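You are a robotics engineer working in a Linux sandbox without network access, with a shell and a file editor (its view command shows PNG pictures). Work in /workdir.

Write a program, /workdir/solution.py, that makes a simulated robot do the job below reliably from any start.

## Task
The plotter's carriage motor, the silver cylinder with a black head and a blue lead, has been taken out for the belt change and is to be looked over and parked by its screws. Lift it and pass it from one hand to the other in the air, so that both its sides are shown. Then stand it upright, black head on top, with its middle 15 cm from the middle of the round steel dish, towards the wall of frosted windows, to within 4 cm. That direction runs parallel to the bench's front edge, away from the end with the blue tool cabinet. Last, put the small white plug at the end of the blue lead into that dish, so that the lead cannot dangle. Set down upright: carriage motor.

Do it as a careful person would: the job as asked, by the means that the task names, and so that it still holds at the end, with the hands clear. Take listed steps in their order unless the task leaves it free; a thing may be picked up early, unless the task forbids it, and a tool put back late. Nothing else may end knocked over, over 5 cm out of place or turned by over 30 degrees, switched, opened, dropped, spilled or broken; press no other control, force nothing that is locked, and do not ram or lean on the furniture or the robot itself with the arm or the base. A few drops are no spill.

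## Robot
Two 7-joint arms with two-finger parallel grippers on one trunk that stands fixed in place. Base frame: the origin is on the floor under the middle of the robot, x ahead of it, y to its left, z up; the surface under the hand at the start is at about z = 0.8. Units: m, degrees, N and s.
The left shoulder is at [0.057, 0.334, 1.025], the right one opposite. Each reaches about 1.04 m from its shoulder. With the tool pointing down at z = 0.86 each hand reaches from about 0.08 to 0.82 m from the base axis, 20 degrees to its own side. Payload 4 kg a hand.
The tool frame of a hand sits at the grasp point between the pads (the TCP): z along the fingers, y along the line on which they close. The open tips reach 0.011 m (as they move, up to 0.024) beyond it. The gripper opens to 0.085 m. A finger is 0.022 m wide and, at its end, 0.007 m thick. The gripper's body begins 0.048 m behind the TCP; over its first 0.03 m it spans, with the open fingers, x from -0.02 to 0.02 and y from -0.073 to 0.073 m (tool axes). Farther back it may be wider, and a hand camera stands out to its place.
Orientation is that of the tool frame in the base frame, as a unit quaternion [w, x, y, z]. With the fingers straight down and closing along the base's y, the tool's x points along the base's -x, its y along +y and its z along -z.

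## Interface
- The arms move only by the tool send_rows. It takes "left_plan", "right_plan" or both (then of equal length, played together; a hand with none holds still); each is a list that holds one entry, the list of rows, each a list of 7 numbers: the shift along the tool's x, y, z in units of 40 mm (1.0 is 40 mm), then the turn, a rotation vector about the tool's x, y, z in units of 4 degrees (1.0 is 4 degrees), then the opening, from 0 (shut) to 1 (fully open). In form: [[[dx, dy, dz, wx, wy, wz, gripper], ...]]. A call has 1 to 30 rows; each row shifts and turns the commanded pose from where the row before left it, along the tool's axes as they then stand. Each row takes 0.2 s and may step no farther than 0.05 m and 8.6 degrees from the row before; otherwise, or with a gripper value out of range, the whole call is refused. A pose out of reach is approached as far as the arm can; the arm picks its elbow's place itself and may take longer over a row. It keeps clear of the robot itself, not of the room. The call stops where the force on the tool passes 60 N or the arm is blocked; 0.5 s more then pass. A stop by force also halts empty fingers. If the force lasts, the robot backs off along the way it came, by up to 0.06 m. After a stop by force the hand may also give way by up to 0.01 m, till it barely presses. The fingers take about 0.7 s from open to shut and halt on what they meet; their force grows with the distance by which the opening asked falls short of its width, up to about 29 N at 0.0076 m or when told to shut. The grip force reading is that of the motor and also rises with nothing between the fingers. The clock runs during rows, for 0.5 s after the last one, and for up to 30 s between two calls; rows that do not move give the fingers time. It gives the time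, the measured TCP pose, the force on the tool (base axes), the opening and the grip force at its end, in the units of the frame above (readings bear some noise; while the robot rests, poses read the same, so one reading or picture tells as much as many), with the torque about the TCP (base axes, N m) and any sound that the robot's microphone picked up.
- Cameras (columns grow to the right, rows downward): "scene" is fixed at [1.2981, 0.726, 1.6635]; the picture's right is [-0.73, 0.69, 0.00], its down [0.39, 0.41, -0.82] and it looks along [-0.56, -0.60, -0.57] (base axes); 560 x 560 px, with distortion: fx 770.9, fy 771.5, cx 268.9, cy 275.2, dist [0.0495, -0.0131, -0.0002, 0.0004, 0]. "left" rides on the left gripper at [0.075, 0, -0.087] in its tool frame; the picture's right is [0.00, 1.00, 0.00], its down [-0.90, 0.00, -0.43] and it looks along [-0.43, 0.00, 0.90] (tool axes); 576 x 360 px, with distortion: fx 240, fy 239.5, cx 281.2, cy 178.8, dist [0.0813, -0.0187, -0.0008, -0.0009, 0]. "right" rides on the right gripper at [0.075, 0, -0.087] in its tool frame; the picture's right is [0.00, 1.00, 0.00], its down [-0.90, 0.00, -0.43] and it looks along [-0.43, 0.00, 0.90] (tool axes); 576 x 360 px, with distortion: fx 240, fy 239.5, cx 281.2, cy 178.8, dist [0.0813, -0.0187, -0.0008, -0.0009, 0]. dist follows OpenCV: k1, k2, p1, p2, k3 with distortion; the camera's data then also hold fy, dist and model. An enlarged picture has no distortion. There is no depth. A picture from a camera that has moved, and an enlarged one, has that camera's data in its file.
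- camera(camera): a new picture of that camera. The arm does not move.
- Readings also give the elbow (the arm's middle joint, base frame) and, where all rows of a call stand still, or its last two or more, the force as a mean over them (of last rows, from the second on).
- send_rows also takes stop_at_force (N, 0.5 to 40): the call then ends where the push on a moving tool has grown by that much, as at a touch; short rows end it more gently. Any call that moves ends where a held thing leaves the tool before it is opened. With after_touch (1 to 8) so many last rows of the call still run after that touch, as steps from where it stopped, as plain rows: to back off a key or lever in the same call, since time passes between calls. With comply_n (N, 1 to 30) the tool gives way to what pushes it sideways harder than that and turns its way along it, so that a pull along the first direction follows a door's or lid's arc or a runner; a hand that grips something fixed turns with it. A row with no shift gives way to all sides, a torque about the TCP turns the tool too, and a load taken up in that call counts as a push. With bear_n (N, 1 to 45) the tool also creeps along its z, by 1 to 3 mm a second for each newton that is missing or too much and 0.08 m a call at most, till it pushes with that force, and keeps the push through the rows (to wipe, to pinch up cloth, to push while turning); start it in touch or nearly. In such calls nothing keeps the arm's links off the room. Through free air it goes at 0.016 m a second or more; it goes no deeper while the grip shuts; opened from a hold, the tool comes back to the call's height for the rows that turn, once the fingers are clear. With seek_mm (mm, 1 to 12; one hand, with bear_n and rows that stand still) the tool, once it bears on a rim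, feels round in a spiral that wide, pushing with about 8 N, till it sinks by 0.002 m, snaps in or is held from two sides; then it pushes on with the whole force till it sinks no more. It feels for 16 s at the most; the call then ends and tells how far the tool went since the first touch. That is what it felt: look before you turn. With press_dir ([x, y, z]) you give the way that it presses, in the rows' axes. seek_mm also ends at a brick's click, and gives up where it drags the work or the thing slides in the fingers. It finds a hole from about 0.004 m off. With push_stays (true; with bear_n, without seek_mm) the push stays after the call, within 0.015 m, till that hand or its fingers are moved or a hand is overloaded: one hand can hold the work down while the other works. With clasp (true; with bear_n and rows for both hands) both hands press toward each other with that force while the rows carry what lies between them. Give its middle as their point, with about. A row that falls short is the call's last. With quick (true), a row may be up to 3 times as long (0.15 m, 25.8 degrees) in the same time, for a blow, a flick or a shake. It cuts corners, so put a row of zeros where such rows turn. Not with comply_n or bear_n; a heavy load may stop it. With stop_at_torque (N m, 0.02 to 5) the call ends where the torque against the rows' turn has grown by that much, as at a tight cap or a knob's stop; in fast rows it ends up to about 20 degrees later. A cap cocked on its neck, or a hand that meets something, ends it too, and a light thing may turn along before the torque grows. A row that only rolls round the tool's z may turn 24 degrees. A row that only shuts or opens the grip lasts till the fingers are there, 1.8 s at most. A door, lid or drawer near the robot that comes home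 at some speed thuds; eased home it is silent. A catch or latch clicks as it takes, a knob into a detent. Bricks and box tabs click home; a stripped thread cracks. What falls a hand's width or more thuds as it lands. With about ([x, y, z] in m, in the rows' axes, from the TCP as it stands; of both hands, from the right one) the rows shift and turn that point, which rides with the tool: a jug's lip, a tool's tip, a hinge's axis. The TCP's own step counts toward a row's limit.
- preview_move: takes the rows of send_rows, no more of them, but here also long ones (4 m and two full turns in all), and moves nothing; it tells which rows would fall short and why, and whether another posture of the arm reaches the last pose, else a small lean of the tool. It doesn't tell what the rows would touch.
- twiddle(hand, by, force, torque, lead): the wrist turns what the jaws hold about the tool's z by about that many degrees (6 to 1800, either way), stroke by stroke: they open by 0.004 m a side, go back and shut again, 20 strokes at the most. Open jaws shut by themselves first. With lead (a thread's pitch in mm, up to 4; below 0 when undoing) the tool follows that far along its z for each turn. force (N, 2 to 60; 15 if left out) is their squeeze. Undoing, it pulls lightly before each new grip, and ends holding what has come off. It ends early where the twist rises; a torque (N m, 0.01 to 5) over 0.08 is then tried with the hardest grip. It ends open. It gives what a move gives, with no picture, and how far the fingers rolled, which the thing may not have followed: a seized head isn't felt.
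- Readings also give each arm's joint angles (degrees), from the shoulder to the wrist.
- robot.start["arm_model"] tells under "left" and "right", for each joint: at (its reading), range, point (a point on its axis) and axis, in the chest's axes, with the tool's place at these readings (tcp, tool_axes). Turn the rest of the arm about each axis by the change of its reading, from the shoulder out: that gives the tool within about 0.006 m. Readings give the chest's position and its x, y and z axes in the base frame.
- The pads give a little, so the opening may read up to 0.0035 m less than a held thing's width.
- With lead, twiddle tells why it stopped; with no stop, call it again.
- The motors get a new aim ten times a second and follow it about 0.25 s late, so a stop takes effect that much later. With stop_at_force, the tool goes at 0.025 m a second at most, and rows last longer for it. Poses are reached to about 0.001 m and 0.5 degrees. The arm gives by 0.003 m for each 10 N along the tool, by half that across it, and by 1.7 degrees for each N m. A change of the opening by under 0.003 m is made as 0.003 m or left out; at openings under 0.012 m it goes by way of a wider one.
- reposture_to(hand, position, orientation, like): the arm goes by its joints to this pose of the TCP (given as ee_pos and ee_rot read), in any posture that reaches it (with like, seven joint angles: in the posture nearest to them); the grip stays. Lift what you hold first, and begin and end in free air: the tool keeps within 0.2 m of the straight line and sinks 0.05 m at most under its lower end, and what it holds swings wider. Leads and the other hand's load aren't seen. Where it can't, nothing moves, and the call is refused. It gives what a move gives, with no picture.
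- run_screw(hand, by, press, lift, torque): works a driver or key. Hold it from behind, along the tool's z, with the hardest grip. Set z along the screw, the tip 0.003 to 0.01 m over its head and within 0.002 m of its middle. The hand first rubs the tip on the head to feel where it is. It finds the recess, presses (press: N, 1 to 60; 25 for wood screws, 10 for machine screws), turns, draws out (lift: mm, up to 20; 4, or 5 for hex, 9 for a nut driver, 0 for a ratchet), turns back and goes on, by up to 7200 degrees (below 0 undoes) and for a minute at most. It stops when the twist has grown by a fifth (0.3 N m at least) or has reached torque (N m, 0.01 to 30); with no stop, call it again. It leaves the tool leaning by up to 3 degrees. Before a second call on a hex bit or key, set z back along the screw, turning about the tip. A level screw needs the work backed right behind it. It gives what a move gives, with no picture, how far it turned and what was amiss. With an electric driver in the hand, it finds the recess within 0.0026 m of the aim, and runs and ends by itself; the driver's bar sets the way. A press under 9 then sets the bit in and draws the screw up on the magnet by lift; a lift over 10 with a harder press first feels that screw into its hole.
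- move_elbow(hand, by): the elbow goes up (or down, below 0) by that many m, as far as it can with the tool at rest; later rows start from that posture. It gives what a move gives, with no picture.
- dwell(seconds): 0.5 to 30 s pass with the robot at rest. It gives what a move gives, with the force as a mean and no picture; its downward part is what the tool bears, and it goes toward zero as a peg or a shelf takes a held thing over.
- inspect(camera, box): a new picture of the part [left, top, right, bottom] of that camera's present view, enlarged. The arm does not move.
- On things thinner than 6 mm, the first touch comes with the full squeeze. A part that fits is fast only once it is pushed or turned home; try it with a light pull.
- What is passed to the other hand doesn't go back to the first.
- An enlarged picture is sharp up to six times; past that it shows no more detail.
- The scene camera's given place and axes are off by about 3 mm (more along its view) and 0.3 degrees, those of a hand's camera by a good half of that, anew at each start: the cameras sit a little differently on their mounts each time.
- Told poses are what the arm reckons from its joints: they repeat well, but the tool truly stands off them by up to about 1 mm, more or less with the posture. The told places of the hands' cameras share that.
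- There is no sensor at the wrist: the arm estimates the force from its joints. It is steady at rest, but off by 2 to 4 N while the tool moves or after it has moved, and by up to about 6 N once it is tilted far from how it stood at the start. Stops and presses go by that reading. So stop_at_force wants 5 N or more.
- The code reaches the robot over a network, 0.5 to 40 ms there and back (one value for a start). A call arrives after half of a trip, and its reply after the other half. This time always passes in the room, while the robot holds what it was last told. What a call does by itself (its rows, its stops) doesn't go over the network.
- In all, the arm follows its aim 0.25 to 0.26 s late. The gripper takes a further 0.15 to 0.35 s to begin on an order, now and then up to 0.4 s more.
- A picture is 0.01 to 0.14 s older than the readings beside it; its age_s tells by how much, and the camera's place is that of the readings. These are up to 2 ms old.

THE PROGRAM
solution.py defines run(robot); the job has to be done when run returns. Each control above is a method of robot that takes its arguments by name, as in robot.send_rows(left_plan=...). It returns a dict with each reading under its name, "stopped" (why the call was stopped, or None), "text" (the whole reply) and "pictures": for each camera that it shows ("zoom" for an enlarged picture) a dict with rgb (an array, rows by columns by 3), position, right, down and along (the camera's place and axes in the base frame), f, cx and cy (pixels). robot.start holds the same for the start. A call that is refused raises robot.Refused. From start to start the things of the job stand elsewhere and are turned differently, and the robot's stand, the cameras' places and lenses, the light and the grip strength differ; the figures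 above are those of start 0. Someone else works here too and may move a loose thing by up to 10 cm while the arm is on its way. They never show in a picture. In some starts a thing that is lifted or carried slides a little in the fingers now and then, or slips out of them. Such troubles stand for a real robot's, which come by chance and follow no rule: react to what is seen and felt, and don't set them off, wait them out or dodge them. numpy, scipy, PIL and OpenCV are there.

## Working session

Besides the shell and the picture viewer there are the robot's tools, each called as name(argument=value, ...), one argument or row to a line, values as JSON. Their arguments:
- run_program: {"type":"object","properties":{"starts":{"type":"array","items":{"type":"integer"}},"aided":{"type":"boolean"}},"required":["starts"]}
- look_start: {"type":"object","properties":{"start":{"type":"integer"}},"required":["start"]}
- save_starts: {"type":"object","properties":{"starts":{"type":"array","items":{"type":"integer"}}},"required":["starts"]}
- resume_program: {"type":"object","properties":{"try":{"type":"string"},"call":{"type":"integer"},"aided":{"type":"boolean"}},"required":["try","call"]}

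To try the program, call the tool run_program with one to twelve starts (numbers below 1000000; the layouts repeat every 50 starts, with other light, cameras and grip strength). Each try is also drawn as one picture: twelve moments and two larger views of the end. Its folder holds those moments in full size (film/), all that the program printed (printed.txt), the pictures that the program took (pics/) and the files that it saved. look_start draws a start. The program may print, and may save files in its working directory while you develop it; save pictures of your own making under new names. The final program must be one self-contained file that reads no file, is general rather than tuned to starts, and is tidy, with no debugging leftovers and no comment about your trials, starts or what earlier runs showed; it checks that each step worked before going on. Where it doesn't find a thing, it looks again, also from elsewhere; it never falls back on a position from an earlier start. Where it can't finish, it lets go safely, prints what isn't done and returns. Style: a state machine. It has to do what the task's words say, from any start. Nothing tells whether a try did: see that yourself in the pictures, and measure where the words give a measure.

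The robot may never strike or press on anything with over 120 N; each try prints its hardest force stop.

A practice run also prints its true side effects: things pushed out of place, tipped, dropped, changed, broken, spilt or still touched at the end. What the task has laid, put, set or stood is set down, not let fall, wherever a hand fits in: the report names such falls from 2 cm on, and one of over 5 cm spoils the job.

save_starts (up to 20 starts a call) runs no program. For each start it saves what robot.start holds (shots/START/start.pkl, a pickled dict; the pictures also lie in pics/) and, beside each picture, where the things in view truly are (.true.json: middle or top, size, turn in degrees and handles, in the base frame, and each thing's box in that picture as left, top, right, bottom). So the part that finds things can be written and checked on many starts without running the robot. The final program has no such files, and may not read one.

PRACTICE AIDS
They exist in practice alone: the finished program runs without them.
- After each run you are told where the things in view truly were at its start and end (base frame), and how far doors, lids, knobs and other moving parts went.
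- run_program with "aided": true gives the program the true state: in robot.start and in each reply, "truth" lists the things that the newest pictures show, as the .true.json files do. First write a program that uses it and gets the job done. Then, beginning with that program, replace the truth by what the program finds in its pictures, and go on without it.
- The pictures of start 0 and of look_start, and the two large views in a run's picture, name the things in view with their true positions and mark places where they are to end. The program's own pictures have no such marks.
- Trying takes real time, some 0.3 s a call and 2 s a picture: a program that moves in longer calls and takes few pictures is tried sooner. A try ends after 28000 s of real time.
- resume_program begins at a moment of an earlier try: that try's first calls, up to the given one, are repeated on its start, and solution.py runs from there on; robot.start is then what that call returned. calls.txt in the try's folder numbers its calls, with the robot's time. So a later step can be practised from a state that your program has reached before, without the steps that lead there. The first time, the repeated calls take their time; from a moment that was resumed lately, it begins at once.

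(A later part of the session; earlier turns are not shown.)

```bash
cd /workdir; grep -v "candidates\|fit_standing\|fit_resting\|fit_dish\|fit_held" runs/023_start2329/log.txt | cut -c1-190 | head -30; ls runs/023_start2380 runs/023_start2380/film; grep -n "" runs/023_start2380/calls.txt | sed -n 118,140p | cut -c1-260
```

```text
6.8 survey1 POSTURE right [-55, 33, -90, 91, 33, 89, 145] [0.176, -0.5191, 1.3821]
28.9 survey1 -> FETCH_MOTOR cpu 8 w 0.0851 0.0851 true M [737, -80, 800] y65 t0 P [0.81, -0.253, 0.806] seen [736, -78, 800] y65 t0 foot 799.9
28.9 fetch_motor1   PLAN motor_pick 2.5 left az-90 p12
79.0 fetch_motor1 -> CARRY_MOTOR cpu 18 w 0.0480 0.0851 true M [737, -79, 900] y64 t0 P [0.81, -0.253, 0.807]
79.0 carry_motor1   PLAN route_to_pass 1.1 end [530, 22, 900] y119 t0 lay(-22, 135, 165) j[83, 57, 10, 85, -117, -87, 39] take z97 tilt167
92.5 carry_motor1 -> PASS_MOTOR cpu 2 w 0.0480 0.0851 true M [531, 26, 899] y123 t2 P [0.705, -0.059, 0.806]
119.2 pass_motor1 -> CARRY_MOTOR cpu 2 w 0.0480 0.0851 true M [532, 24, 900] y121 t1 P [0.706, -0.059, 0.806]
119.2 carry_motor2   PLAN route_to_pass 1.0 end [530, 22, 900] y119 t0 lay(-22, 135, 165) j[85, 63, 13, 87, -113, -90, 36] take z97 tilt167
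121.9 carry_motor2 -> PASS_MOTOR cpu 1 w 0.0480 0.0851 true M [543, 37, 901] y122 t12 P [0.706, -0.059, 0.806]
168.3 pass_motor2 -> STAND_MOTOR cpu 2 w 0.0851 0.0592 true M [544, 37, 900] y123 t11 P [0.706, -0.059, 0.806]
168.3 stand_motor1   PLAN stand 0.1 end [539, 23, 800] y135 t0
177.6 stand_motor1 STOPPED send_rows stopped in row 8 (right hand): the force on the tool changed by as much as was asked; the commanded pose now l
184.9 stand_motor1 -> SURVEY cpu 1 w 0.0851 0.0797 true M [543, 20, 800] y133 t0 P [0.697, -0.044, 0.806]
216.6 survey2    fit_plug 0.60 [695, -42, 800] y1 t0 err(-2,2,0 t0 y-91)
216.6 survey2    fit_plug 0.36 [699, -41, 800] y1 t0 err(2,3,0 t0 y-91)
216.6 survey2 -> FETCH_PLUG cpu 8 w 0.0851 0.0851 true M [543, 20, 800] y133 t0 P [0.697, -0.044, 0.806] seen [542, 22, 800] y134 t0 foot 799.8
216.6 fetch_plug1   PLAN plug_pick 1.3 right az0 p75
242.0 fetch_plug1    fit_plug 0.67 [697, -44, 800] y-1 t0 err(0,0,0 t0 y-93)
244.8 fetch_plug1    fit_plug 0.68 [697, -44, 800] y-2 t0 err(-0,0,0 t0 y-95)
251.1 fetch_plug1 -> LAY_PLUG cpu 1 w 0.0851 0.0122 true M [543, 20, 800] y133 t0 P [0.697, -0.044, 0.852]
251.1 lay_plug1   PLAN plug_trip 0.6 end [551, -129, 815] y-62 t0
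267.8 lay_plug1 -> SURVEY cpu 1 w 0.0851 0.0208 true M [543, 20, 800] y133 t0 P [0.551, -0.126, 0.814]
299.3 survey3    fit_plug 0.00 [542, -8, 800] y0 t0 err(-9,118,-8 t0 y4)
299.3 survey3    fit_plug 0.00 [540, -5, 800] y-178 t0 err(-11,121,-8 t0 y-175)
302.5 survey3    fit_plug 0.00 [731, 277, 800] y0 t0 err(180,403,-8 t0 y5)
302.5 survey3    fit_plug 0.00 [731, 259, 800] y42 t0 err(180,385,-8 t0 y47)
306.4 survey3    fit_plug 0.00 [837, -93, 800] y7 t0 err(286,33,-8 t0 y11)
306.4 survey3    fit_plug 0.00 [843, -98, 800] y18 t0 err(292,28,-8 t0 y22)
311.2 survey3    fit_plug 0.00 [348, -185, 800] y-7 t0 err(-203,-59,-8 t0 y-3)
311.2 survey3    fit_plug 0.00 [349, -163, 800] y2 t0 err(-202,-37,-8 t0 y6)
runs/023_start2380:
calls.txt
film
film.png
log.txt
pics
printed.txt
rec.pkl
solution.py

runs/023_start2380/film:
00_0s.png
01_16s.png
02_63s.png
03_83s.png
04_99s.png
05_120s.png
06_144s.png
07_178s.png
08_207s.png
09_248s.png
10_293s.png
11_327s.png
118:118 194.2 s send_rows
119:119 195.7 s dwell
120:120 198.0 s send_rows
121:121 206.8 s reposture_to
122:122 208.5 s send_rows
123:123 208.5 s camera
124:124 208.6 s camera
125:125 208.6 s camera
126:126 212.1 s send_rows
127:127 212.1 s camera
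128:128 212.2 s camera
129:129 214.3 s send_rows
130:130 214.3 s camera
131:131 214.4 s camera
132:132 217.6 s send_rows
133:133 217.6 s inspect
134:134 217.7 s inspect
135:135 224.9 s send_rows
136:136 224.9 s inspect
137:137 225.0 s inspect
138:138 228.4 s send_rows
139:139 228.4 s inspect
140:140 228.4 s inspect
```

```bash
cd /workdir; cat parts/40_planning.py
```

```text
# ------------------------------------------------------------------------------------- planning

Grip = namedtuple("Grip", "cost hold way")                    # the way holds the offsets that lead in to the hold
Pick = namedtuple("Pick", "cost hand grip joints")
Lay = namedtuple("Lay", "plug_bearing final_yaw curl")        # how to lay out a lead of that curl from the spot
Trip = namedtuple("Trip", "cost path")                        # the path holds poses of the thing that is carried
Route = namedtuple("Route", "cost path lay joints handover")  # the joints at its end, and the other hand's Pick there

STRAIGHT_WAY = [shift(z=-back) for back in (0.10, 0.07, 0.045, 0.02, 0.0)]
FLAT_WAY = [shift(up, 0, -back) for up, back in ((0.11, 0.18), (0.05, 0.13), (0.005, 0.08), (0, 0.04), (0, 0))]
STEEP_WAY = [shift(up, 0, -back) for up, back in ((0.11, 0.16), (0.06, 0.11), (0.03, 0.07), (0.008, 0.035), (0, 0))]
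CAN_STYLES = ((0.044, 12, 0.012), (0.036, 18, 0.008), (0.032, 27, 0.006))  # height, pitch, distance from the axis
HEAD_AZIMUTH = 62
LAYS = (Lay(-22, 135, UNCURLED), Lay(112, -10, UNCURLED), Lay(112, 35, CLOCKWISE), Lay(-35, 65, ANTICLOCKWISE))
CARRY_HEIGHT, HANG_HEIGHT, TOUCH_HEIGHT = 0.10, 0.33, 0.24
PASSING_PLACES = ((0.05, 0), (0, 0), (0.03, 12), (0, 22))  # distance from the spot, tilt
PLUG_DISTANCE, PLUG_HEIGHT = 0.195, 0.045


def crowding(room):
    """The cost of passing something with this much room."""
    return np.inf if room < 0.004 else 2 * max(0.0, 1 - room / 0.012) ** 2


def ranked(options):
    return sorted((option for option in options if option and np.isfinite(option.cost)), key=lambda option: option.cost)


def dearer(option, cost):
    return option._replace(cost=option.cost + cost)


def cheapest(options):
    return next(iter(ranked(options)), None)


def motor_grip(hold, way, extra=0.0):
    room = min(OPEN_HAND.clearance([hold @ step for step in subdivide(way, 2)], MOTOR_SKIN),
               1.0 if on_head(hold) else CAN_HAND.clearance([hold], HEAD_SKIN))
    return Grip(crowding(room) + extra, hold, way)


def can_grips():
    """Grips on the can from the side, with the camera towards the head."""
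    return ranked(motor_grip(shift(z=height) @ aim(azimuth, pitch) @ shift(z=-depth), way)
                  for height, pitch, depth in CAN_STYLES for azimuth in range(0, 360, 10)
                  for way in (STEEP_WAY, FLAT_WAY))


def head_grips():
    """Grips on the head from above, across the two sides that its bracket leaves free."""
    return ranked(motor_grip(shift(z=height) @ aim(HEAD_AZIMUTH, pitch, camera_up), STRAIGHT_WAY, extra)
                  for height, extra in ((0.097, 0), (0.102, 1))
                  for camera_up in (False, True) for pitch in (90, 78, 102))


def plug_grips():
    """Grips across the plug, upright or leaning along it, with the finger tips just off the bench.

    A skewed grip reaches further and turns the plug into line as it closes.
    """
    grips = []
    for pitch, skew in [(90, 0), *itertools.product((75, 60, 48), (0, -25, 25))]:
        sine, cosine = np.sin(np.radians(pitch)), np.cos(np.radians(pitch))
        low = tip_reach(PLUG_WIDTH) * sine + 0.011 * cosine
        for azimuth, camera_up in itertools.product((skew, skew + 180), (True, False)):
            back = -heading(azimuth) * 0.8 * (low - 0.006) * cosine / sine
            hold = shift(*back) @ raised(aim(azimuth, pitch, camera_up), low + 0.002)
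            grips.append(Grip((90 - pitch) / 60 + abs(skew) / 20, hold, STRAIGHT_WAY))
    return grips


def way_out(hold):
    """Tool poses, in the motor's frame, by which the opened hand leaves it."""
    if on_head(hold):
        return [hold, hold, raised(hold, 0.07)]
    dip = np.degrees(np.clip(hold[2, 3] - 0.05, 0, 0.012) / 0.11)
    below_head = hold @ shift(z=-0.11) @ turn(y=-dip) @ shift(z=0.11)
    return [hold, below_head, shift(*-0.10 * heading(bearing(hold[:3, 2]))) @ below_head]


def tool_path(path, hold):
    """The poses of a tool that carries the motor along the path and then leaves it."""
    return [motor @ hold for motor in path] + [path[-1] @ tool for tool in way_out(hold)[1:]]


def sharing_cost(giving, grip):
    """The cost of one hand coming in to the head while the other holds the can and then leaves it."""
    giver = carry(giving, CAN_HAND.skin)
    return grip.cost + crowding(0.002 + min(
        OPEN_HAND.clearance([grip.hold @ step for step in grip.way[1:]], giver),
        HEAD_HAND.clearance([grip.hold], giver),
        OPEN_HAND.clearance(subdivide(way_out(giving), 2), carry(grip.hold, HEAD_HAND.skin))))


def lead_cost(lay, turned):
    """The cost of a yaw at which the lead would have to pass under the can to reach the plug."""
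    return (wrap(lay.plug_bearing - turned - lay.curl) / (75 if lay.curl == UNCURLED else 42)) ** 4


def standing_at(spot, turned):
    """The upright pose that has the spot midway between the motor's shaft and its middle."""
    return on_bench(spot) @ turn(z=turned) @ shift(*-MOTOR_MIDDLE[:2] / 2)


class Planner:
    """Chooses hands, grips and paths, by reach and by the room they leave."""

    def __init__(self, chains):
        self.chains, self.bench = chains, None
        self.can_grips, self.head_grips, self.plug_grips = can_grips(), head_grips(), plug_grips()
        self.spot = None              # where the motor is to stand
        self.curl = UNCURLED          # of the lead, as it lies before the motor is lifted
        self.failed = []              # tool poses that a hand could not reach
        self.failed_lays = Counter()  # lays after which the motor has to be stood anew

    def mistrust(self, tool):
        """The cost of trying again what has failed."""
        return 1.5 * sum(np.less(apart(tool, failed), (0.06, 14)).all() for failed in self.failed)

    def awkwardness(self, hand, tool):
        """A mild cost for fingers that do not point away from the shoulder."""
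        outward = heading(bearing(tool[:3, 3] - self.chains[hand].shoulder))
        return 0.6 * (np.linalg.norm(tool[:2, 2]) - tool[:3, 2] @ outward) + self.mistrust(tool)

    def unfitness(self, lay):
        """The cost of laying the lead against its curl, or in a way that has failed."""
        return abs(lay.curl - self.curl) / 30 + 2.5 * self.failed_lays[lay]

    def picks(self, hand, grips, thing, shape):
        """The ways to take hold of a thing at this pose and lift it, cheapest first."""
        paths = [[thing @ grip.hold @ step for step in grip.way] for grip in grips]
        joints, strains = self.chains[hand].solve([path[-1] for path in paths])
        strains = np.maximum(strains, self.chains[hand].follow([path[::-1] for path in paths], joints)[1])
        return ranked(Pick(strain + grip.cost + self.awkwardness(hand, path[-1])
                           + self.bench.hindrance(shape, subdivide(path, 2)), hand, grip, posture)
                      for grip, path, posture, strain in zip(grips, paths, joints, strains) if np.isfinite(strain))

    def landing(self, hand, hold, joints, ends):
        """The best way to one of the ends, each a cost, a pose and the bearing from which to come in low."""
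        trips = []
        for cost, end, side in ends:
            run_up = shift(*0.03 * heading(side)) @ end
            trips.append(Trip(cost + self.mistrust(end @ hold),
                              [raised(run_up, 0.06), raised(run_up, 0.025), raised(end, 0.02), end]))
        strains = self.chains[hand].follow([tool_path(trip.path, hold) for trip in trips], joints)[1]
        return cheapest(dearer(trip, self.bench.hindrance(OPEN_HAND, tool_path(trip.path[-1:], hold)))
                        for trip in ranked(map(dearer, trips, strains))[:60])

    def stand(self, hand, hold, joints, lay):
        """The best way to stand the held motor at the spot."""
        costs = {turned: lead_cost(lay, turned) + (wrap(turned - lay.final_yaw) / 60) ** 2
                 for turned in range(0, 360, 15) if lead_cost(lay, turned) < 6}
        return self.landing(hand, hold, joints, [(cost, standing_at(self.spot, turned), lay.plug_bearing)
                                                 for turned, cost in costs.items()])

    def put_down(self, hand, hold, motor, joints):
        """The best way to stand the held motor on any free place near it."""
        places = [on_bench(motor[:3, 3] + (x, y, 0)) for x in (-0.08, 0, 0.08, 0.16) for y in np.arange(-2, 3) * 0.08]
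        ends = [place @ turn(z=turned) for place in places + [on_bench(self.spot)]
                if self.bench.is_free(place[:3, 3], 0.085) for turned in range(0, 360, 24)]
        return self.landing(hand, hold, joints, [(np.dot(apart(end, motor), (6, 1 / 90)), end, yaw(end) + 180)
                                                 for end in ends if apart(end, motor)[1] < lean(motor) + 75])

    def routes(self, hand, hold, motor, joints, laid, endings):
        """Routes that end in the air near the spot. Unless the lead is laid, they first hang it and lay it out.

        An ending is a distance from the spot towards the plug and a tilt towards the other arm.
        """
        across = heading(bearing(self.chains[OTHER[hand]].shoulder - self.spot) + 90)
        top = raised(motor, BENCH_Z + HANG_HEIGHT - motor[2, 3])
        routes = []
        for lay, turned in itertools.product([laid] if laid else LAYS, range(0, 360, 15)):
            outward = heading(lay.plug_bearing)
            over = on_bench(self.spot + PLUG_DISTANCE * outward) @ turn(z=turned) @ shift(*-2 * LEAD_EXIT[:2])
            hang = [] if laid else [top, raised(over, HANG_HEIGHT), raised(over, TOUCH_HEIGHT)]
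            swing = apart(motor, over)[1]
            for distance, tilt in endings if lead_cost(lay, turned) < 4 and swing < 150 else []:
                place = raised(on_bench(self.spot + distance * outward), CARRY_HEIGHT)
                end = place @ turn(*tilt * across) @ turn(z=turned)
                cost = (self.unfitness(lay) + lead_cost(lay, turned) + tilt / 60 + swing / 200
                        + self.awkwardness(hand, end @ hold))
                routes.append(Route(cost, [*hang, end], lay, None, None))
        postures, strains = self.chains[hand].follow([tool_path(route.path, hold) for route in routes], joints)
        return ranked(dearer(route, strain)._replace(joints=posture)
                      for route, posture, strain in zip(routes, postures, strains))

    def route_to_pass(self, giver, hold, motor, joints, laid=None):
        """The best route to a place where the other hand can take the head and from where it can stand the motor."""
        taker, options = OTHER[giver], []
        grips = ranked(grip._replace(cost=sharing_cost(hold, grip)) for grip in self.head_grips)[:6]
        routes = self.routes(giver, hold, motor, joints, laid, PASSING_PLACES)[:40] if grips else []
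        for grip in grips if routes else []:
            postures, strains = self.chains[taker].solve([route.path[-1] @ grip.hold @ grip.way[0] for route in routes])
            offers = ranked(dearer(route, grip.cost + strain)._replace(handover=Pick(0, taker, grip, posture))
                            for route, posture, strain in zip(routes, postures, strains))
            for offer in offers[:2]:
                stand = self.stand(taker, grip.hold, offer.handover.joints, offer.lay)
                options.append(stand and dearer(offer, stand.cost))
        return cheapest(options)

    def route_to_stand(self, hand, hold, motor, joints, laid=None):
        """The best route after which the same hand can stand the motor."""
        options = []
        for route in self.routes(hand, hold, motor, joints, laid, ((0.05, 0),))[:4]:
            stand = self.stand(hand, hold, route.joints, route.lay)
            options.append(stand and dearer(route, stand.cost))
        return cheapest(options)

    def pick_for(self, hands, motor, go_on):
        """The best pick of the motor after which go_on finds a way."""
        candidates, options = [], []
        for hand in hands:
            picks = self.picks(hand, self.can_grips, motor, OPEN_HAND)[:30]
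            if go_on == self.route_to_pass:
                picks = ranked(dearer(pick, min(sharing_cost(pick.grip.hold, grip) for grip in self.head_grips))
                               for pick in picks)
            candidates += picks[:8]
        for pick in ranked(candidates):
            if not options or pick.cost + 0.8 < cheapest(options).cost:
                way = go_on(pick.hand, pick.grip.hold, raised(motor, CARRY_HEIGHT), pick.joints)
                options += [dearer(pick, way.cost)] if way else []
        return cheapest(options)

    def motor_pick(self, motor, receiver):
        """The pick that takes the job furthest. Once the motor has been passed, the receiver handles it if it can."""
        aims = [([receiver], self.route_to_stand), ([receiver], self.put_down)] if receiver else []
        aims += [(HANDS, self.route_to_pass), (HANDS, self.route_to_stand), (HANDS, self.put_down)]
        return next(filter(None, (self.pick_for(hands, motor, go_on) for hands, go_on in aims)), None)

    def plug_trip(self, hand, hold, plug, joints, motor, dish, places):
        """The best way to carry the plug to a place in the dish, round the side of the motor that the lead is on.

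        The plug should end well past the rim, so that the stiff lead does not hold it off the floor.
        """
        trips, shares, cut = [], np.linspace(0, 1, 7), yaw(motor) + 10
        for rank, place in enumerate(carry(dish, places)):
            ends = [point - motor[:3, 3] for point in (plug[:3, 3], place)]
            angles = np.linspace(*[(bearing(end) - cut) % 360 + cut for end in ends], len(shares))
            radii = np.linspace(*[np.linalg.norm(end[:2]) for end in ends], len(shares))
            radii[1:-1] = np.maximum(radii[1:-1], 0.13)
            for turned in range(-180, 181, 20):
                path = [raised(on_bench(motor[:3, 3] + radius * heading(angle)), PLUG_HEIGHT)
                        @ turn(z=yaw(plug) + share * turned) for share, angle, radius in zip(shares, angles, radii)]
                past_middle = (place - dish[:3, 3]) @ path[-1][:3, 0]
                cost = (0.4 * rank + max(0, 0.005 - past_middle) / 0.012 + abs(turned) / 360
                        + (wrap(yaw(plug) + turned - angles[-1]) / 90) ** 2)
                trips.append(Trip(cost, [*path, raised(path[-1], DISH_FLOOR + 0.008 - PLUG_HEIGHT)]))
        strains = self.chains[hand].follow([trip.path @ hold for trip in trips], joints)[1]
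        return cheapest(dearer(trip, self.mistrust(trip.path[-1] @ hold)
                               + self.bench.hindrance(LAYING_HAND, trip.path @ hold))
                        for trip in ranked(map(dearer, trips, strains))[:30])

    def plug_pick(self, plug, motor, dish, preferred):
        """The best pick of the plug from which it can be carried to the dish."""
        options = []
        for pick in ranked(dearer(pick, hand != preferred)
                           for hand in HANDS for pick in self.picks(hand, self.plug_grips, plug, PLUG_HAND)):
            if not options or pick.cost + 0.5 < cheapest(options).cost:
                trip = self.plug_trip(pick.hand, pick.grip.hold, plug, pick.joints, motor, dish, [(0, 0, 0)])
                options += [dearer(pick, trip.cost)] if trip else []
        return cheapest(options)
```

```bash
cd /workdir; cat parts/10_geometry.py parts/20_robot.py
```

```text
"""Pass the carriage motor from hand to hand, stand it beside the dish, put its plug in the dish.

Things are found by fitting their outlines to pictures. The class Job, at the end, is the state machine.

Lengths are in metres and angles in degrees, but joints in radians. A pose is a 4 x 4 matrix. The
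motor's own frame has its origin in the middle of the can's foot, z up the shaft and -x where the
lead leaves. A hold is the pose of a tool in the frame of the thing that it holds.
"""
import enum
import itertools
from collections import Counter, namedtuple

import cv2
import numpy as np
from scipy import ndimage, spatial, stats
from scipy.spatial.transform import Rotation

HANDS = ("left", "right")
OTHER = {"left": "right", "right": "left"}
SIDE = {"left": 1.0, "right": -1.0}
MM = 0.001

BENCH_Z = 0.8
FULL_OPENING = 0.085
PARKING_DISTANCE = 0.15


# ---------------------------------------------------------------------------------------- poses

def pose(rotation=np.eye(3), position=(0, 0, 0)):
    result = np.eye(4)
    result[:3, :3], result[:3, 3] = rotation, position
    return result


def shift(x=0.0, y=0.0, z=0.0):
    return pose(position=(x, y, z))


def turn(x=0.0, y=0.0, z=0.0):
    return pose(Rotation.from_rotvec([x, y, z], degrees=True).as_matrix())


def aim(azimuth, pitch, camera_up=True):
    """Tool attitude: fingers along the azimuth, pitched down, closing on a level line."""
    return turn(z=azimuth) @ turn(y=90 + pitch) @ turn(z=180 * camera_up)


def raised(frame, height):
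    return shift(z=height) @ frame


def inverse(frame):
    return np.linalg.inv(frame)


def carry(frame, points):
    return np.asarray(points) @ frame[:3, :3].T + frame[:3, 3]


def rotation_between(a, b):
    return Rotation.from_matrix(a[:3, :3].T @ b[:3, :3]).as_rotvec(degrees=True)


def apart(a, b):
    """Distance and angle between two poses."""
    return np.linalg.norm(a[:3, 3] - b[:3, 3]), np.linalg.norm(rotation_between(a, b))


def blend(a, b, share):
    rotation = a[:3, :3] @ turn(*share * rotation_between(a, b))[:3, :3]
    return pose(rotation, a[:3, 3] + share * (b[:3, 3] - a[:3, 3]))


def subdivide(poses, parts):
    """The same path with each leg cut into parts."""
    return [blend(a, b, k / parts) for a, b in zip(poses, poses[1:]) for k in range(parts)] + [poses[-1]]


def bearing(vector):
    return np.degrees(np.arctan2(vector[1], vector[0]))


def heading(angle):
    return np.array([np.cos(np.radians(angle)), np.sin(np.radians(angle)), 0.0])


def wrap(angle):
    return (angle + 180) % 360 - 180


def lean(frame):
    return np.degrees(np.arccos(np.clip(frame[2, 2], -1, 1)))


def yaw(frame):
    return bearing(frame[:2, 0])


def circle(radius, count=24, centre=(0, 0)):
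    angles = np.arange(count) * 2 * np.pi / count
    return np.c_[np.cos(angles), np.sin(angles)] * radius + centre


# --------------------------------------------------------------------------------------- shapes

BLACK, SILVER, WHITE, MIXED = range(4)


def prism(outline, low, high):
    """Corners of an upright prism that is given in millimetres."""
    return np.array([(x, y, z) for z in (low, high) for x, y in outline]) * MM


CAN_WIDTH, HEAD_WIDTH = 0.048, 0.058
MOTOR_MIDDLE = np.array([0.011, 0.0146, 0.059])
LEAD_EXIT = np.array([-0.024, 0.0, 0.012])
CAN = prism(circle(24), 0, 82)
HEAD_PARTS = [
    (BLACK, prism(circle(27), 82, 105)),
    (BLACK, prism([(-19, 18), (-16, 47), (-10, 54), (1, 54), (10, 51), (17, 44), (24, 26), (22, 16)], 87, 105)),
    (BLACK, prism([(-24, 10), (-30, 8), (-32.5, -3), (-29, -14), (-22, -15)], 92, 104)),
    (BLACK, prism([(26, 11), (49, 11), (49, 9), (40, 1), (27, -1)], 90, 103)),
    (BLACK, prism([(42, 9), (42, 19), (46, 20), (49, 17), (49, 9)], 90, 105)),
    (BLACK, prism(circle(6, 8, (-8, 45)), 78, 87)),
    (BLACK, prism(circle(3, 6, (-8, 45)), 68, 78)),
    (WHITE, prism([(25, 44), (38, 44), (38, 22), (32, 16), (27, 16)], 102, 104)),
    (WHITE, prism([(38, 44), (54, 53), (54, 34), (38, 28)], 101, 103)),
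    (WHITE, prism([(53, 34), (53, 55), (55, 55), (55, 34)], 101, 117)),
    (MIXED, prism([(-8, 49), (-8, 56), (53, 56), (53, 49)], 108, 116)),
    (MIXED, prism(circle(4, 8), 105, 115)),
    (MIXED, prism(circle(9, 12), 115, 130)),
    *[(WHITE, prism(circle(4, 10, screw), 106, 109)) for screw in ((-21.5, -6), (18, 7), (-14, 30.5))],
]
MOTOR_PARTS = [(SILVER, CAN), *HEAD_PARTS]

# The lead keeps its curl. Each curl is given as the bearing of the plug at which that lead stays clear of the can.
UNCURLED, CLOCKWISE, ANTICLOCKWISE = 165, 80, 260


def on_head(hold):
    """Whether this pose of a tool on the motor holds its head rather than its can."""
    return hold[2, 3] > 0.082


def prism_skin(corners):
    """Points along a prism's outline, at several heights."""
    low, high = np.split(corners, 2)
    outline = np.concatenate([np.linspace(a, b, int(np.linalg.norm(b - a) / 0.006) + 1, endpoint=False)
                              for a, b in zip(low, np.roll(low, -1, axis=0))])
    rise = high[0] - low[0]
    return np.concatenate([outline + share * rise for share in np.linspace(0, 1, 2 + int(rise[2] / 0.012))])


HEAD_SKIN = np.concatenate([prism_skin(corners) for _, corners in HEAD_PARTS])
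MOTOR_SKIN = np.concatenate([HEAD_SKIN, prism_skin(CAN)])

DISH_RADIUS, DISH_FLOOR, DISH_RIM = 0.055, 0.007, 0.027
DISH = np.concatenate([prism(circle(radius, 36), height, height)[:36] for radius, height in ((55, 27), (44, 0))])
DISH_PARTS = [(SILVER, DISH)]
DISH_SKIN = np.concatenate([DISH[:36], (DISH[:36] + DISH[36:]) / 2])

PLUG_WIDTH = 0.012
PLUG_PARTS = [(WHITE, prism([(-9, -6), (9, -6), (9, 6), (-9, 6)], 0, 12))]


def tip_reach(opening):
    """How far the finger tips stand beyond the TCP; they swing forward as they close."""
    return np.sqrt(0.0575 ** 2 - (opening / 2 - 0.0057) ** 2) - 0.0332


class Gripper:
    """A hand at some opening, as boxes in its tool frame. The first four boxes are the pads."""

    def __init__(self, opening):
        half, tip = opening / 2 / MM, tip_reach(opening) / MM
        finger = [(11, half, half + 8, tip - 21, tip), (11, half, half + 13, tip - 37, tip - 16),
                  (14, half, half + 31, tip - 56, tip - 35), (20, half - 6, half + 14, -60, tip - 39),
                  (14, half, 73, -92, tip - 53)]
        boxes = [(-x, x, *sorted((s * near, s * far)), back, front)
                 for x, near, far, back, front in finger for s in (1, -1)]
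        boxes += [(-20, 20, -42, 42, -103, -48), (-38, 38, -38, 38, -150, -103), (-44, 44, -44, 44, -350, -150),
                  (-56, -35, -20, 20, -118, -82), (66, 98, -13, 13, -113, -83), (35, 70, -5, 5, -125, -103),
                  (35, 82, -45, 45, -172, -145)]
        limits = np.array(boxes, np.float32).reshape(-1, 3, 2) * MM
        self.centres, self.halves = limits.mean(2), np.ptp(limits, axis=2) / 2
        self.corners = [np.array(list(itertools.product(*box))) for box in limits]
        self.skin = np.concatenate([self._faces(box) for box in limits])

    @staticmethod
    def _faces(box):
        ticks = [np.linspace(low, high, 2 + int((high - low) / 0.012)) for low, high in box]
        points = np.array(list(itertools.product(*ticks)))
        return points[np.isclose(points[..., None], box).any((1, 2))]

    def clearance(self, tools, points, first_box=0):
        """Least distance between the points and the hand at any of these poses, up to 3 cm."""
        points = np.concatenate([carry(inverse(tool), points) for tool in tools]).astype(np.float32)
        points = points[(np.abs(points[:, :2]) < 0.13).all(1) & (points[:, 2] < 0.06)]
        beyond = np.abs(points[:, None] - self.centres[first_box:]) - self.halves[first_box:]
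        distance = np.linalg.norm(np.maximum(beyond, 0), axis=2) + np.minimum(beyond.max(2), 0)
        return float(distance.min(initial=0.03))


FINGER_PARTS = [(label, prism([(x, side * y) for x in xs for y in ys], *zs)) for side in (1, -1)
                for label, xs, ys, zs in ((BLACK, (-12.2, 8.8), (43.3, 50.5), (-26, 11)),
                                          (MIXED, (-15, 15), (46, 75), (-45, -6)),
                                          (MIXED, (-15, 15), (38, 60), (-45, -22)))]
PLUG_OPENING, LAYING_OPENING = 0.034, 0.021
OPEN_HAND, CAN_HAND, HEAD_HAND = Gripper(FULL_OPENING), Gripper(CAN_WIDTH), Gripper(HEAD_WIDTH)
PLUG_HAND, LAYING_HAND = Gripper(PLUG_OPENING), Gripper(LAYING_OPENING)


# ---------------------------------------------------------------------------------------- robot

def offsets(starts, goals):
    """The shifts and the rotation vectors, in radians, that take many poses to their goals."""
    twists = Rotation.from_matrix(goals[:, :3, :3] @ starts[:, :3, :3].transpose(0, 2, 1)).as_rotvec()
    return np.c_[goals[:, :3, 3] - starts[:, :3, 3], twists]


class Chain:
    """Kinematics of one arm, for many postures at once."""

    REST = np.radians([0, 45, -15, 80, 0, 0, 0])
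    PULL = np.array([0, 0, 0.02, 0, 0.006, 0.006, 0.006]) ** 2
    SEEDS = np.radians([[0, 45, -15, 80, roll, bend, 0] for roll in (-60, 60) for bend in (-60, 60)])

    def __init__(self, model, chest):
        self.zero = np.radians(model["at"])
        self.axes = np.array(model["axis"]) @ chest[:3, :3].T
        self.axes /= np.linalg.norm(self.axes, axis=1, keepdims=True)
        self.pivots = carry(chest, model["point"])
        self.tool = chest @ pose(np.array(model["tool_axes"]).T, model["tcp"])
        self.low, self.high = np.radians(model["range"]).T
        self.shoulder = self.pivots[1]

    def forward(self, joints):
        """Tool poses, joint axes and joint positions."""
        frame = np.tile(np.eye(4), (len(joints), 1, 1))
        axes, pivots = [], []
        for axis, pivot, angle in zip(self.axes, self.pivots, (joints - self.zero).T):
            axes.append(frame[:, :3, :3] @ axis)
            pivots.append(frame[:, :3, :3] @ pivot + frame[:, :3, 3])
            frame[:, :3, :3] = frame[:, :3, :3] @ Rotation.from_rotvec(np.outer(angle, axis)).as_matrix()
            frame[:, :3, 3] = pivots[-1] - frame[:, :3, :3] @ pivot
        return frame @ self.tool, np.stack(axes, 1), np.stack(pivots, 1)

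    def track(self, goals, joints, rounds, pull=np.zeros(7)):
        """Postures near the given ones that reach the goals, and their strain (infinite if none does)."""
        for _ in range(rounds):
            tools, axes, pivots = self.forward(joints)
            error = offsets(tools, goals) * (1, 1, 1, 0.25, 0.25, 0.25)
            slopes = np.concatenate([np.cross(axes, tools[:, None, :3, 3] - pivots), 0.25 * axes], 2)
            stiffness = slopes @ slopes.transpose(0, 2, 1) + np.diag(pull + 4e-4)
            drive = slopes @ error[..., None] + (pull * (self.REST - joints))[..., None]
            step = np.linalg.solve(stiffness, drive)[..., 0]
            step /= np.maximum(1, np.abs(step).max(1, keepdims=True) / 0.5)
            joints = np.clip(joints + step, self.low + 0.05, self.high - 0.05)
        near_limits = (np.maximum(0, 1 - np.minimum(joints - self.low, self.high - joints) / 0.45) ** 2).sum(1)
        straight_wrist = np.maximum(0, 1 - np.abs(joints[:, 5]) / 0.35) ** 2
        low_elbow = np.maximum(0, 1.25 - pivots[:, 3, 2])
        miss = np.maximum(0, np.linalg.norm(error, axis=1) / 0.003 - 1)
        return joints, np.where(miss < 2, near_limits + 2 * straight_wrist + 6 * low_elbow + 2 * miss, np.inf)

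    def solve(self, goals):
        """The least strained posture for each goal, and that strain."""
        goals, count = np.asarray(goals), len(self.SEEDS)
        joints, strain = self.track(np.repeat(goals, count, 0), np.tile(self.SEEDS, (len(goals), 1)), 30, self.PULL)
        best = strain.reshape(-1, count).argmin(1) + count * np.arange(len(goals))
        return joints[best], strain[best]

    def follow(self, paths, joints):
        """The postures after straight moves along each path, all of equal length, and the worst strain on the way."""
        joints, worst = np.broadcast_to(joints, (len(paths), 7)), np.zeros(len(paths))
        tools = self.forward(joints)[0] if paths else None
        for goals in zip(*paths):
            legs = offsets(tools, np.array(goals))
            steps = int(np.linalg.norm(legs * (1, 1, 1, 0.25, 0.25, 0.25), axis=1).max() / 0.04) + 1
            for _ in range(steps):
                tools[:, :3, :3] = Rotation.from_rotvec(legs[:, 3:] / steps).as_matrix() @ tools[:, :3, :3]
                tools[:, :3, 3] += legs[:, :3] / steps
                joints, strain = self.track(tools, joints, 4)
                worst = np.maximum(worst, strain)
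        return joints, worst


class Rig:
    """The robot, with its latest readings."""

    ROW_TIME, ROW_SHIFT, ROW_TURN, MOST_ROWS = 0.2, 0.04, 4.0, 30

    def __init__(self, robot):
        self.robot, self.readings = robot, dict(robot.start)
        chest = pose(np.array(self.readings["chest axes"]).T, self.readings["chest position"])
        self.chains = {hand: Chain(self.readings["arm_model"][hand], chest) for hand in HANDS}
        self.openings = {hand: 1.0 for hand in HANDS}

    def call(self, control, **arguments):
        reply = getattr(self.robot, control)(**arguments)
        self.readings.update(reply)
        return reply

    def tool(self, hand):
        rotation = Rotation.from_quat(np.roll(self.readings[hand + "_ee_rot"], -1))
        return pose(rotation.as_matrix(), self.readings[hand + "_ee_pos"])

    def joints(self, hand):
        return np.radians(self.readings[hand + "_joint angles"])

    def width(self, hand):
        return self.readings[hand + "_width"]

    def _rows(self, hand, poses):
        rows = []
        for here, there in zip(poses, poses[1:]):
            step = (inverse(here) @ there)[:3, 3] / self.ROW_SHIFT
            rows.append([*step.tolist(), *(rotation_between(here, there) / self.ROW_TURN).tolist(),
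                         self.openings[hand]])
        return rows

    def move_both(self, goals, speed=0.15, **options):
        """Move hands straight to their goals, easing in and out. Returns why it stopped early, or None."""
        starts = {hand: self.tool(hand) for hand in goals}
        distance, angle = np.max([apart(starts[hand], goals[hand]) for hand in goals], axis=0)
        count = int(np.ceil(max(distance / speed, angle / min(36, 300 * speed)) / self.ROW_TIME)) + 2
        pace = np.minimum(3, np.minimum(np.arange(1, count + 1), np.arange(count, 0, -1)))
        shares = np.r_[0, np.cumsum(pace)] / pace.sum()
        plans = {hand: self._rows(hand, [blend(starts[hand], goals[hand], share) for share in shares])
                 for hand in goals}
        for first in range(0, count, self.MOST_ROWS):
            part = {hand + "_plan": [rows[first:first + self.MOST_ROWS]] for hand, rows in plans.items()}
            stopped = self.call("send_rows", **part, **options)["stopped"]
            if stopped:
                return stopped
        return None

    def move(self, hand, goal, speed=0.15, **options):
        return self.move_both({hand: goal}, speed, **options)

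    def falls_short(self, hand, path):
        """Whether the robot foresees that it could not follow these poses."""
        plan = {hand + "_plan": [self._rows(hand, [self.tool(hand), *path])]}
        return bool(self.robot.preview_move(**plan).get(hand + " hand would fall short"))

    def reposture(self, hand, goal, joints):
        """Go to a pose in free air by way of the joints. Returns whether the arm got there."""
        orientation = np.roll(Rotation.from_matrix(goal[:3, :3]).as_quat(), 1)
        try:
            self.call("reposture_to", hand=hand, position=goal[:3, 3].tolist(),
                      orientation=orientation.tolist(), like=np.degrees(joints).tolist())
        except self.robot.Refused:
            return False
        return self.at(hand, goal)

    def at(self, hand, goal, distance=0.01, angle=4.0):
        off_by, turned_by = apart(self.tool(hand), goal)
        return off_by < distance and turned_by < angle

    def grip(self, hand, *widths):
        """Drive the fingers to each of these widths in turn. Returns the width that is read then."""
        shares = [float(np.clip(width / FULL_OPENING, 0, 1)) for width in widths]
        self.call("send_rows", **{hand + "_plan": [[[0, 0, 0, 0, 0, 0, share] for share in shares]]})
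        self.openings[hand] = shares[-1]
        return self.width(hand)
```

```bash
cd /workdir; cat dev/rec.py dev/wrap.py | head -120; grep "pass_motor" runs/023_start2329/log.txt | cut -c1-200; cat runs/023_start2329/printed.txt | tail -5
```

```text
import pickle as _pickle
class Recorder:
    """dev: wraps rig.call, keeps pictures with truth"""
    def __init__(s,rig):
        s.rig=rig;s.inner=rig.call;rig.call=s.call;s.tag='start';s.truth={};s.f=open('rec.pkl','wb');s.log=open('log.txt','w');s.last={};s.warned=0
        s.take(rig.readings)
    def take(s,r):
        if 'truth' in r: s.last={x['name']:x for x in r['truth']};s.truth.update(s.last)
        for cam,p in (r.get('pictures') or {}).items():
            q=dict(p);q['rgb']=cv2.imencode('.png',p['rgb'])[1]
            _pickle.dump(dict(tag=s.tag,cam=cam,pic=q,t=s.rig.readings['t'],tools={h:s.rig.tool(h) for h in HANDS},widths={h:s.rig.width(h) for h in HANDS},truth=dict(s.truth),fresh=list(s.last)),s.f);s.f.flush()
    def call(s,control,**a):
        try: r=s.inner(control,**a)
        except Exception as e: s.say('REFUSED',control,str(e)[:200]);raise
        if control in('camera','inspect'): s.take(r)
        elif 'truth' in r: s.truth.update({x['name']:x for x in r['truth']})
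        for h in HANDS:
            j=r.get(h+'_joint angles');e=r.get(h+'_elbow')
            if j and control not in('camera','inspect') and (e[2]<1.12 or abs(j[2])>75 or max(map(abs,j))>170) and s.warned!=(s.tag,h): s.warned=(s.tag,h);s.say('POSTURE',h,np.round(j).astype(int).tolist(),e)
        if r.get('stopped'): s.say('STOPPED',control,r['stopped'][:110])
        return r
    def say(s,*a): print('%.1f'%s.rig.readings['t'],s.tag,*a,file=s.log,flush=True)
_MARKS={'left mount screw':(-20.0,-8.0,108),'right mount screw':(18.5,7.5,108),'rear mount screw':(-11,30.5,108)}
def true_motor(t):
    m=t['carriage motor']
    if m['tilt']<1: return shift(*m['centre'])@turn(z=m['yaw'])@shift(*-MOTOR_MIDDLE)
    ax=np.array(t['motor pulley']['axis'],float);ax/=np.linalg.norm(ax);piv=np.array(t['motor pulley']['pivot'])
    d=np.array(m['centre'])-piv;d-=ax*(d@ax);d/=np.linalg.norm(d)
    R=np.column_stack([d,np.cross(ax,d),ax])@turn(z=-bearing(MOTOR_MIDDLE))[:3,:3]
    return pose(R,m['centre'])@shift(*-MOTOR_MIDDLE)
def true_plug(t):
    p=t['motor lead plug'];c=np.array(p['centre']);a=p['yaw']
    if 'motor lead' in t:
        b=bearing(c-np.array(t['motor lead']['corners'][-1]))
        if abs(wrap(a-b))>90: a+=180
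    return shift(c[0],c[1],c[2]-0.006)@turn(z=a)

def _fm(M): return 'None' if M is None else '%s y%d t%.0f'%(np.round(M[:3,3]*1000).astype(int).tolist(),yaw(M),lean(M))
def _err(M,T,at=(0,0,0.097)):
    d=(carry(M,at)-carry(T,at))*1000;r=rotation_between(T,M);return 'err(%.0f,%.0f,%.0f t%.0f y%.0f)'%(*d,np.hypot(r[0],r[1]),r[2])
def run(robot):
    import time,traceback
    job=Job(robot);rec=Recorder(job.rig);trace=[];G=globals()
    def wrap_state(name):
        f=getattr(job,name)
        def g():
            rec.tag='%s%d'%(name,job.visits[State[name.upper()]]);c=time.process_time();r=f();trace.append(name[0]+name.partition('_')[2][:1])
            t=rec.truth;s='-> %s cpu %.0f w %.4f %.4f'%(r and r.name,time.process_time()-c,job.rig.width('left'),job.rig.width('right'))
            if 'carriage motor' in t: s+=' true M '+_fm(true_motor(t))
            if 'motor lead plug' in t: s+=' P %s'%t['motor lead plug']['centre']
            if name=='survey' and job.motor is not None: s+=' seen '+_fm(job.motor)+' foot %.1f'%(job.foot_height*1000)
            rec.say(s);return r
        setattr(job,name,g)
    for st in State:
        if st is not State.ENDED: wrap_state(st.name.lower())
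    def wrap_fit(name,what):
        f=G['_o_'+name]=G.get('_o_'+name,G[name])
        def g(*a,**k):
            depth[0]+=1;r=f(*a,**k);depth[0]-=1
            if depth[0]: return r
            for q in (r if isinstance(r,list) else [r]):
                t=rec.truth;e=''
                try:
                    if what=='M': e=_err(q.pose,true_motor(t))
                    if what=='P': e=_err(q.pose,true_plug(t),(0,0,0))
                    if what=='D': e=_err(q.pose,on_bench(t['steel parts dish']['centre']),(0,0,0))
                except Exception: pass
                rec.say('  ',name,'%.2f'%q.score,_fm(q.pose),e)
            return r
        G[name]=g
    depth=[0]
    for n,w in _FITS:
        if n in G: wrap_fit(n,w)
    def wrap_plan(name):
        f=getattr(job.planner,name)
        def g(*a,**k):
            pd[0]+=1;r=f(*a,**k);pd[0]-=1
            if not pd[0]:
                d='None' if r is None else '%.1f'%r.cost
                if isinstance(r,Pick): d+=' %s az%d p%d'%(r.hand,bearing(r.grip.hold[:3,2]),lean(r.grip.hold)-89.5)
                if isinstance(r,(Route,Trip)): d+=' end '+_fm(r.path[-1])
                if isinstance(r,Route): d+=' lay%s j%s'%(tuple(r.lay),np.degrees(r.joints).astype(int).tolist())+(' take z%d tilt%d'%(r.handover.grip.hold[2,3]*1000,lean(r.handover.grip.hold)) if r.handover else '')
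                rec.say('  PLAN',name,d)
                if r is None and name!='x':
                    b=job.planner.bench;_pickle.dump(dict(name=name,args=[tuple(x) if isinstance(x,Lay) else x for x in a],spot=job.planner.spot,heights=b.heights,things=b.things),open('none_%s_%s.pkl'%(rec.tag,name),'wb'))
            return r
        setattr(job.planner,name,g)
    pd=[0];pm=robot.preview_move
    def fs(hand,path):
        r=pm(**{hand+'_plan':[job.rig._rows(hand,[job.rig.tool(hand),*path])]});x=Rig.falls_short(job.rig,hand,path)
        if x or 'short' in r['text'] and not said: rec.say('  PREVIEW',x,r['text'][:200],{k:v for k,v in r.items() if 'short' in k});said.append(1)
        return x
    said=[];job.rig.falls_short=fs
    for n in('motor_pick','route_to_pass','route_to_stand','stand','put_down','plug_pick','plug_trip'): wrap_plan(n)
    if 'dev_hook' in G: dev_hook(job,rec)
    try: job.run()
    except Exception: print(traceback.format_exc()[-900:]);rec.say(traceback.format_exc())
    print(' '.join(trace),'t%.0f'%job.rig.readings['t']);rec.say('TRACE',' '.join(trace))
_FITS=[('dish_candidates','D'),('fit_dish','D'),('standing_candidates','M'),('fit_standing_motor','M'),('fit_resting_motor','M'),('fit_lying_motor','M'),('fit_held_motor','M'),('fit_plug','P')]
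92.5 pass_motor1    fit_held_motor 0.24 [514, 13, 894] y116 t11 err(0,-2,-7 t12 y-7)
103.4 pass_motor1    fit_held_motor 0.40 [528, 20, 900] y121 t2 err(-1,-0,-0 t3 y-3)
106.7 pass_motor1    fit_held_motor 0.37 [520, 12, 902] y122 t9 err(0,0,1 t10 y1)
119.2 pass_motor1 -> CARRY_MOTOR cpu 2 w 0.0480 0.0851 true M [532, 24, 900] y121 t1 P [0.706, -0.059, 0.806]
121.9 pass_motor2    fit_held_motor 0.32 [541, 32, 901] y119 t10 err(-1,-2,1 t2 y-2)
132.9 pass_motor2    fit_held_motor 0.42 [540, 34, 899] y120 t9 err(-0,1,-0 t3 y-2)
136.2 pass_motor2    fit_held_motor 0.38 [541, 35, 900] y120 t10 err(-0,0,-1 t2 y-1)
168.3 pass_motor2 -> STAND_MOTOR cpu 2 w 0.0851 0.0592 true M [544, 37, 900] y123 t11 P [0.706, -0.059, 0.806]
s fm cm pm cm pm sm s fp lp s f t320
```

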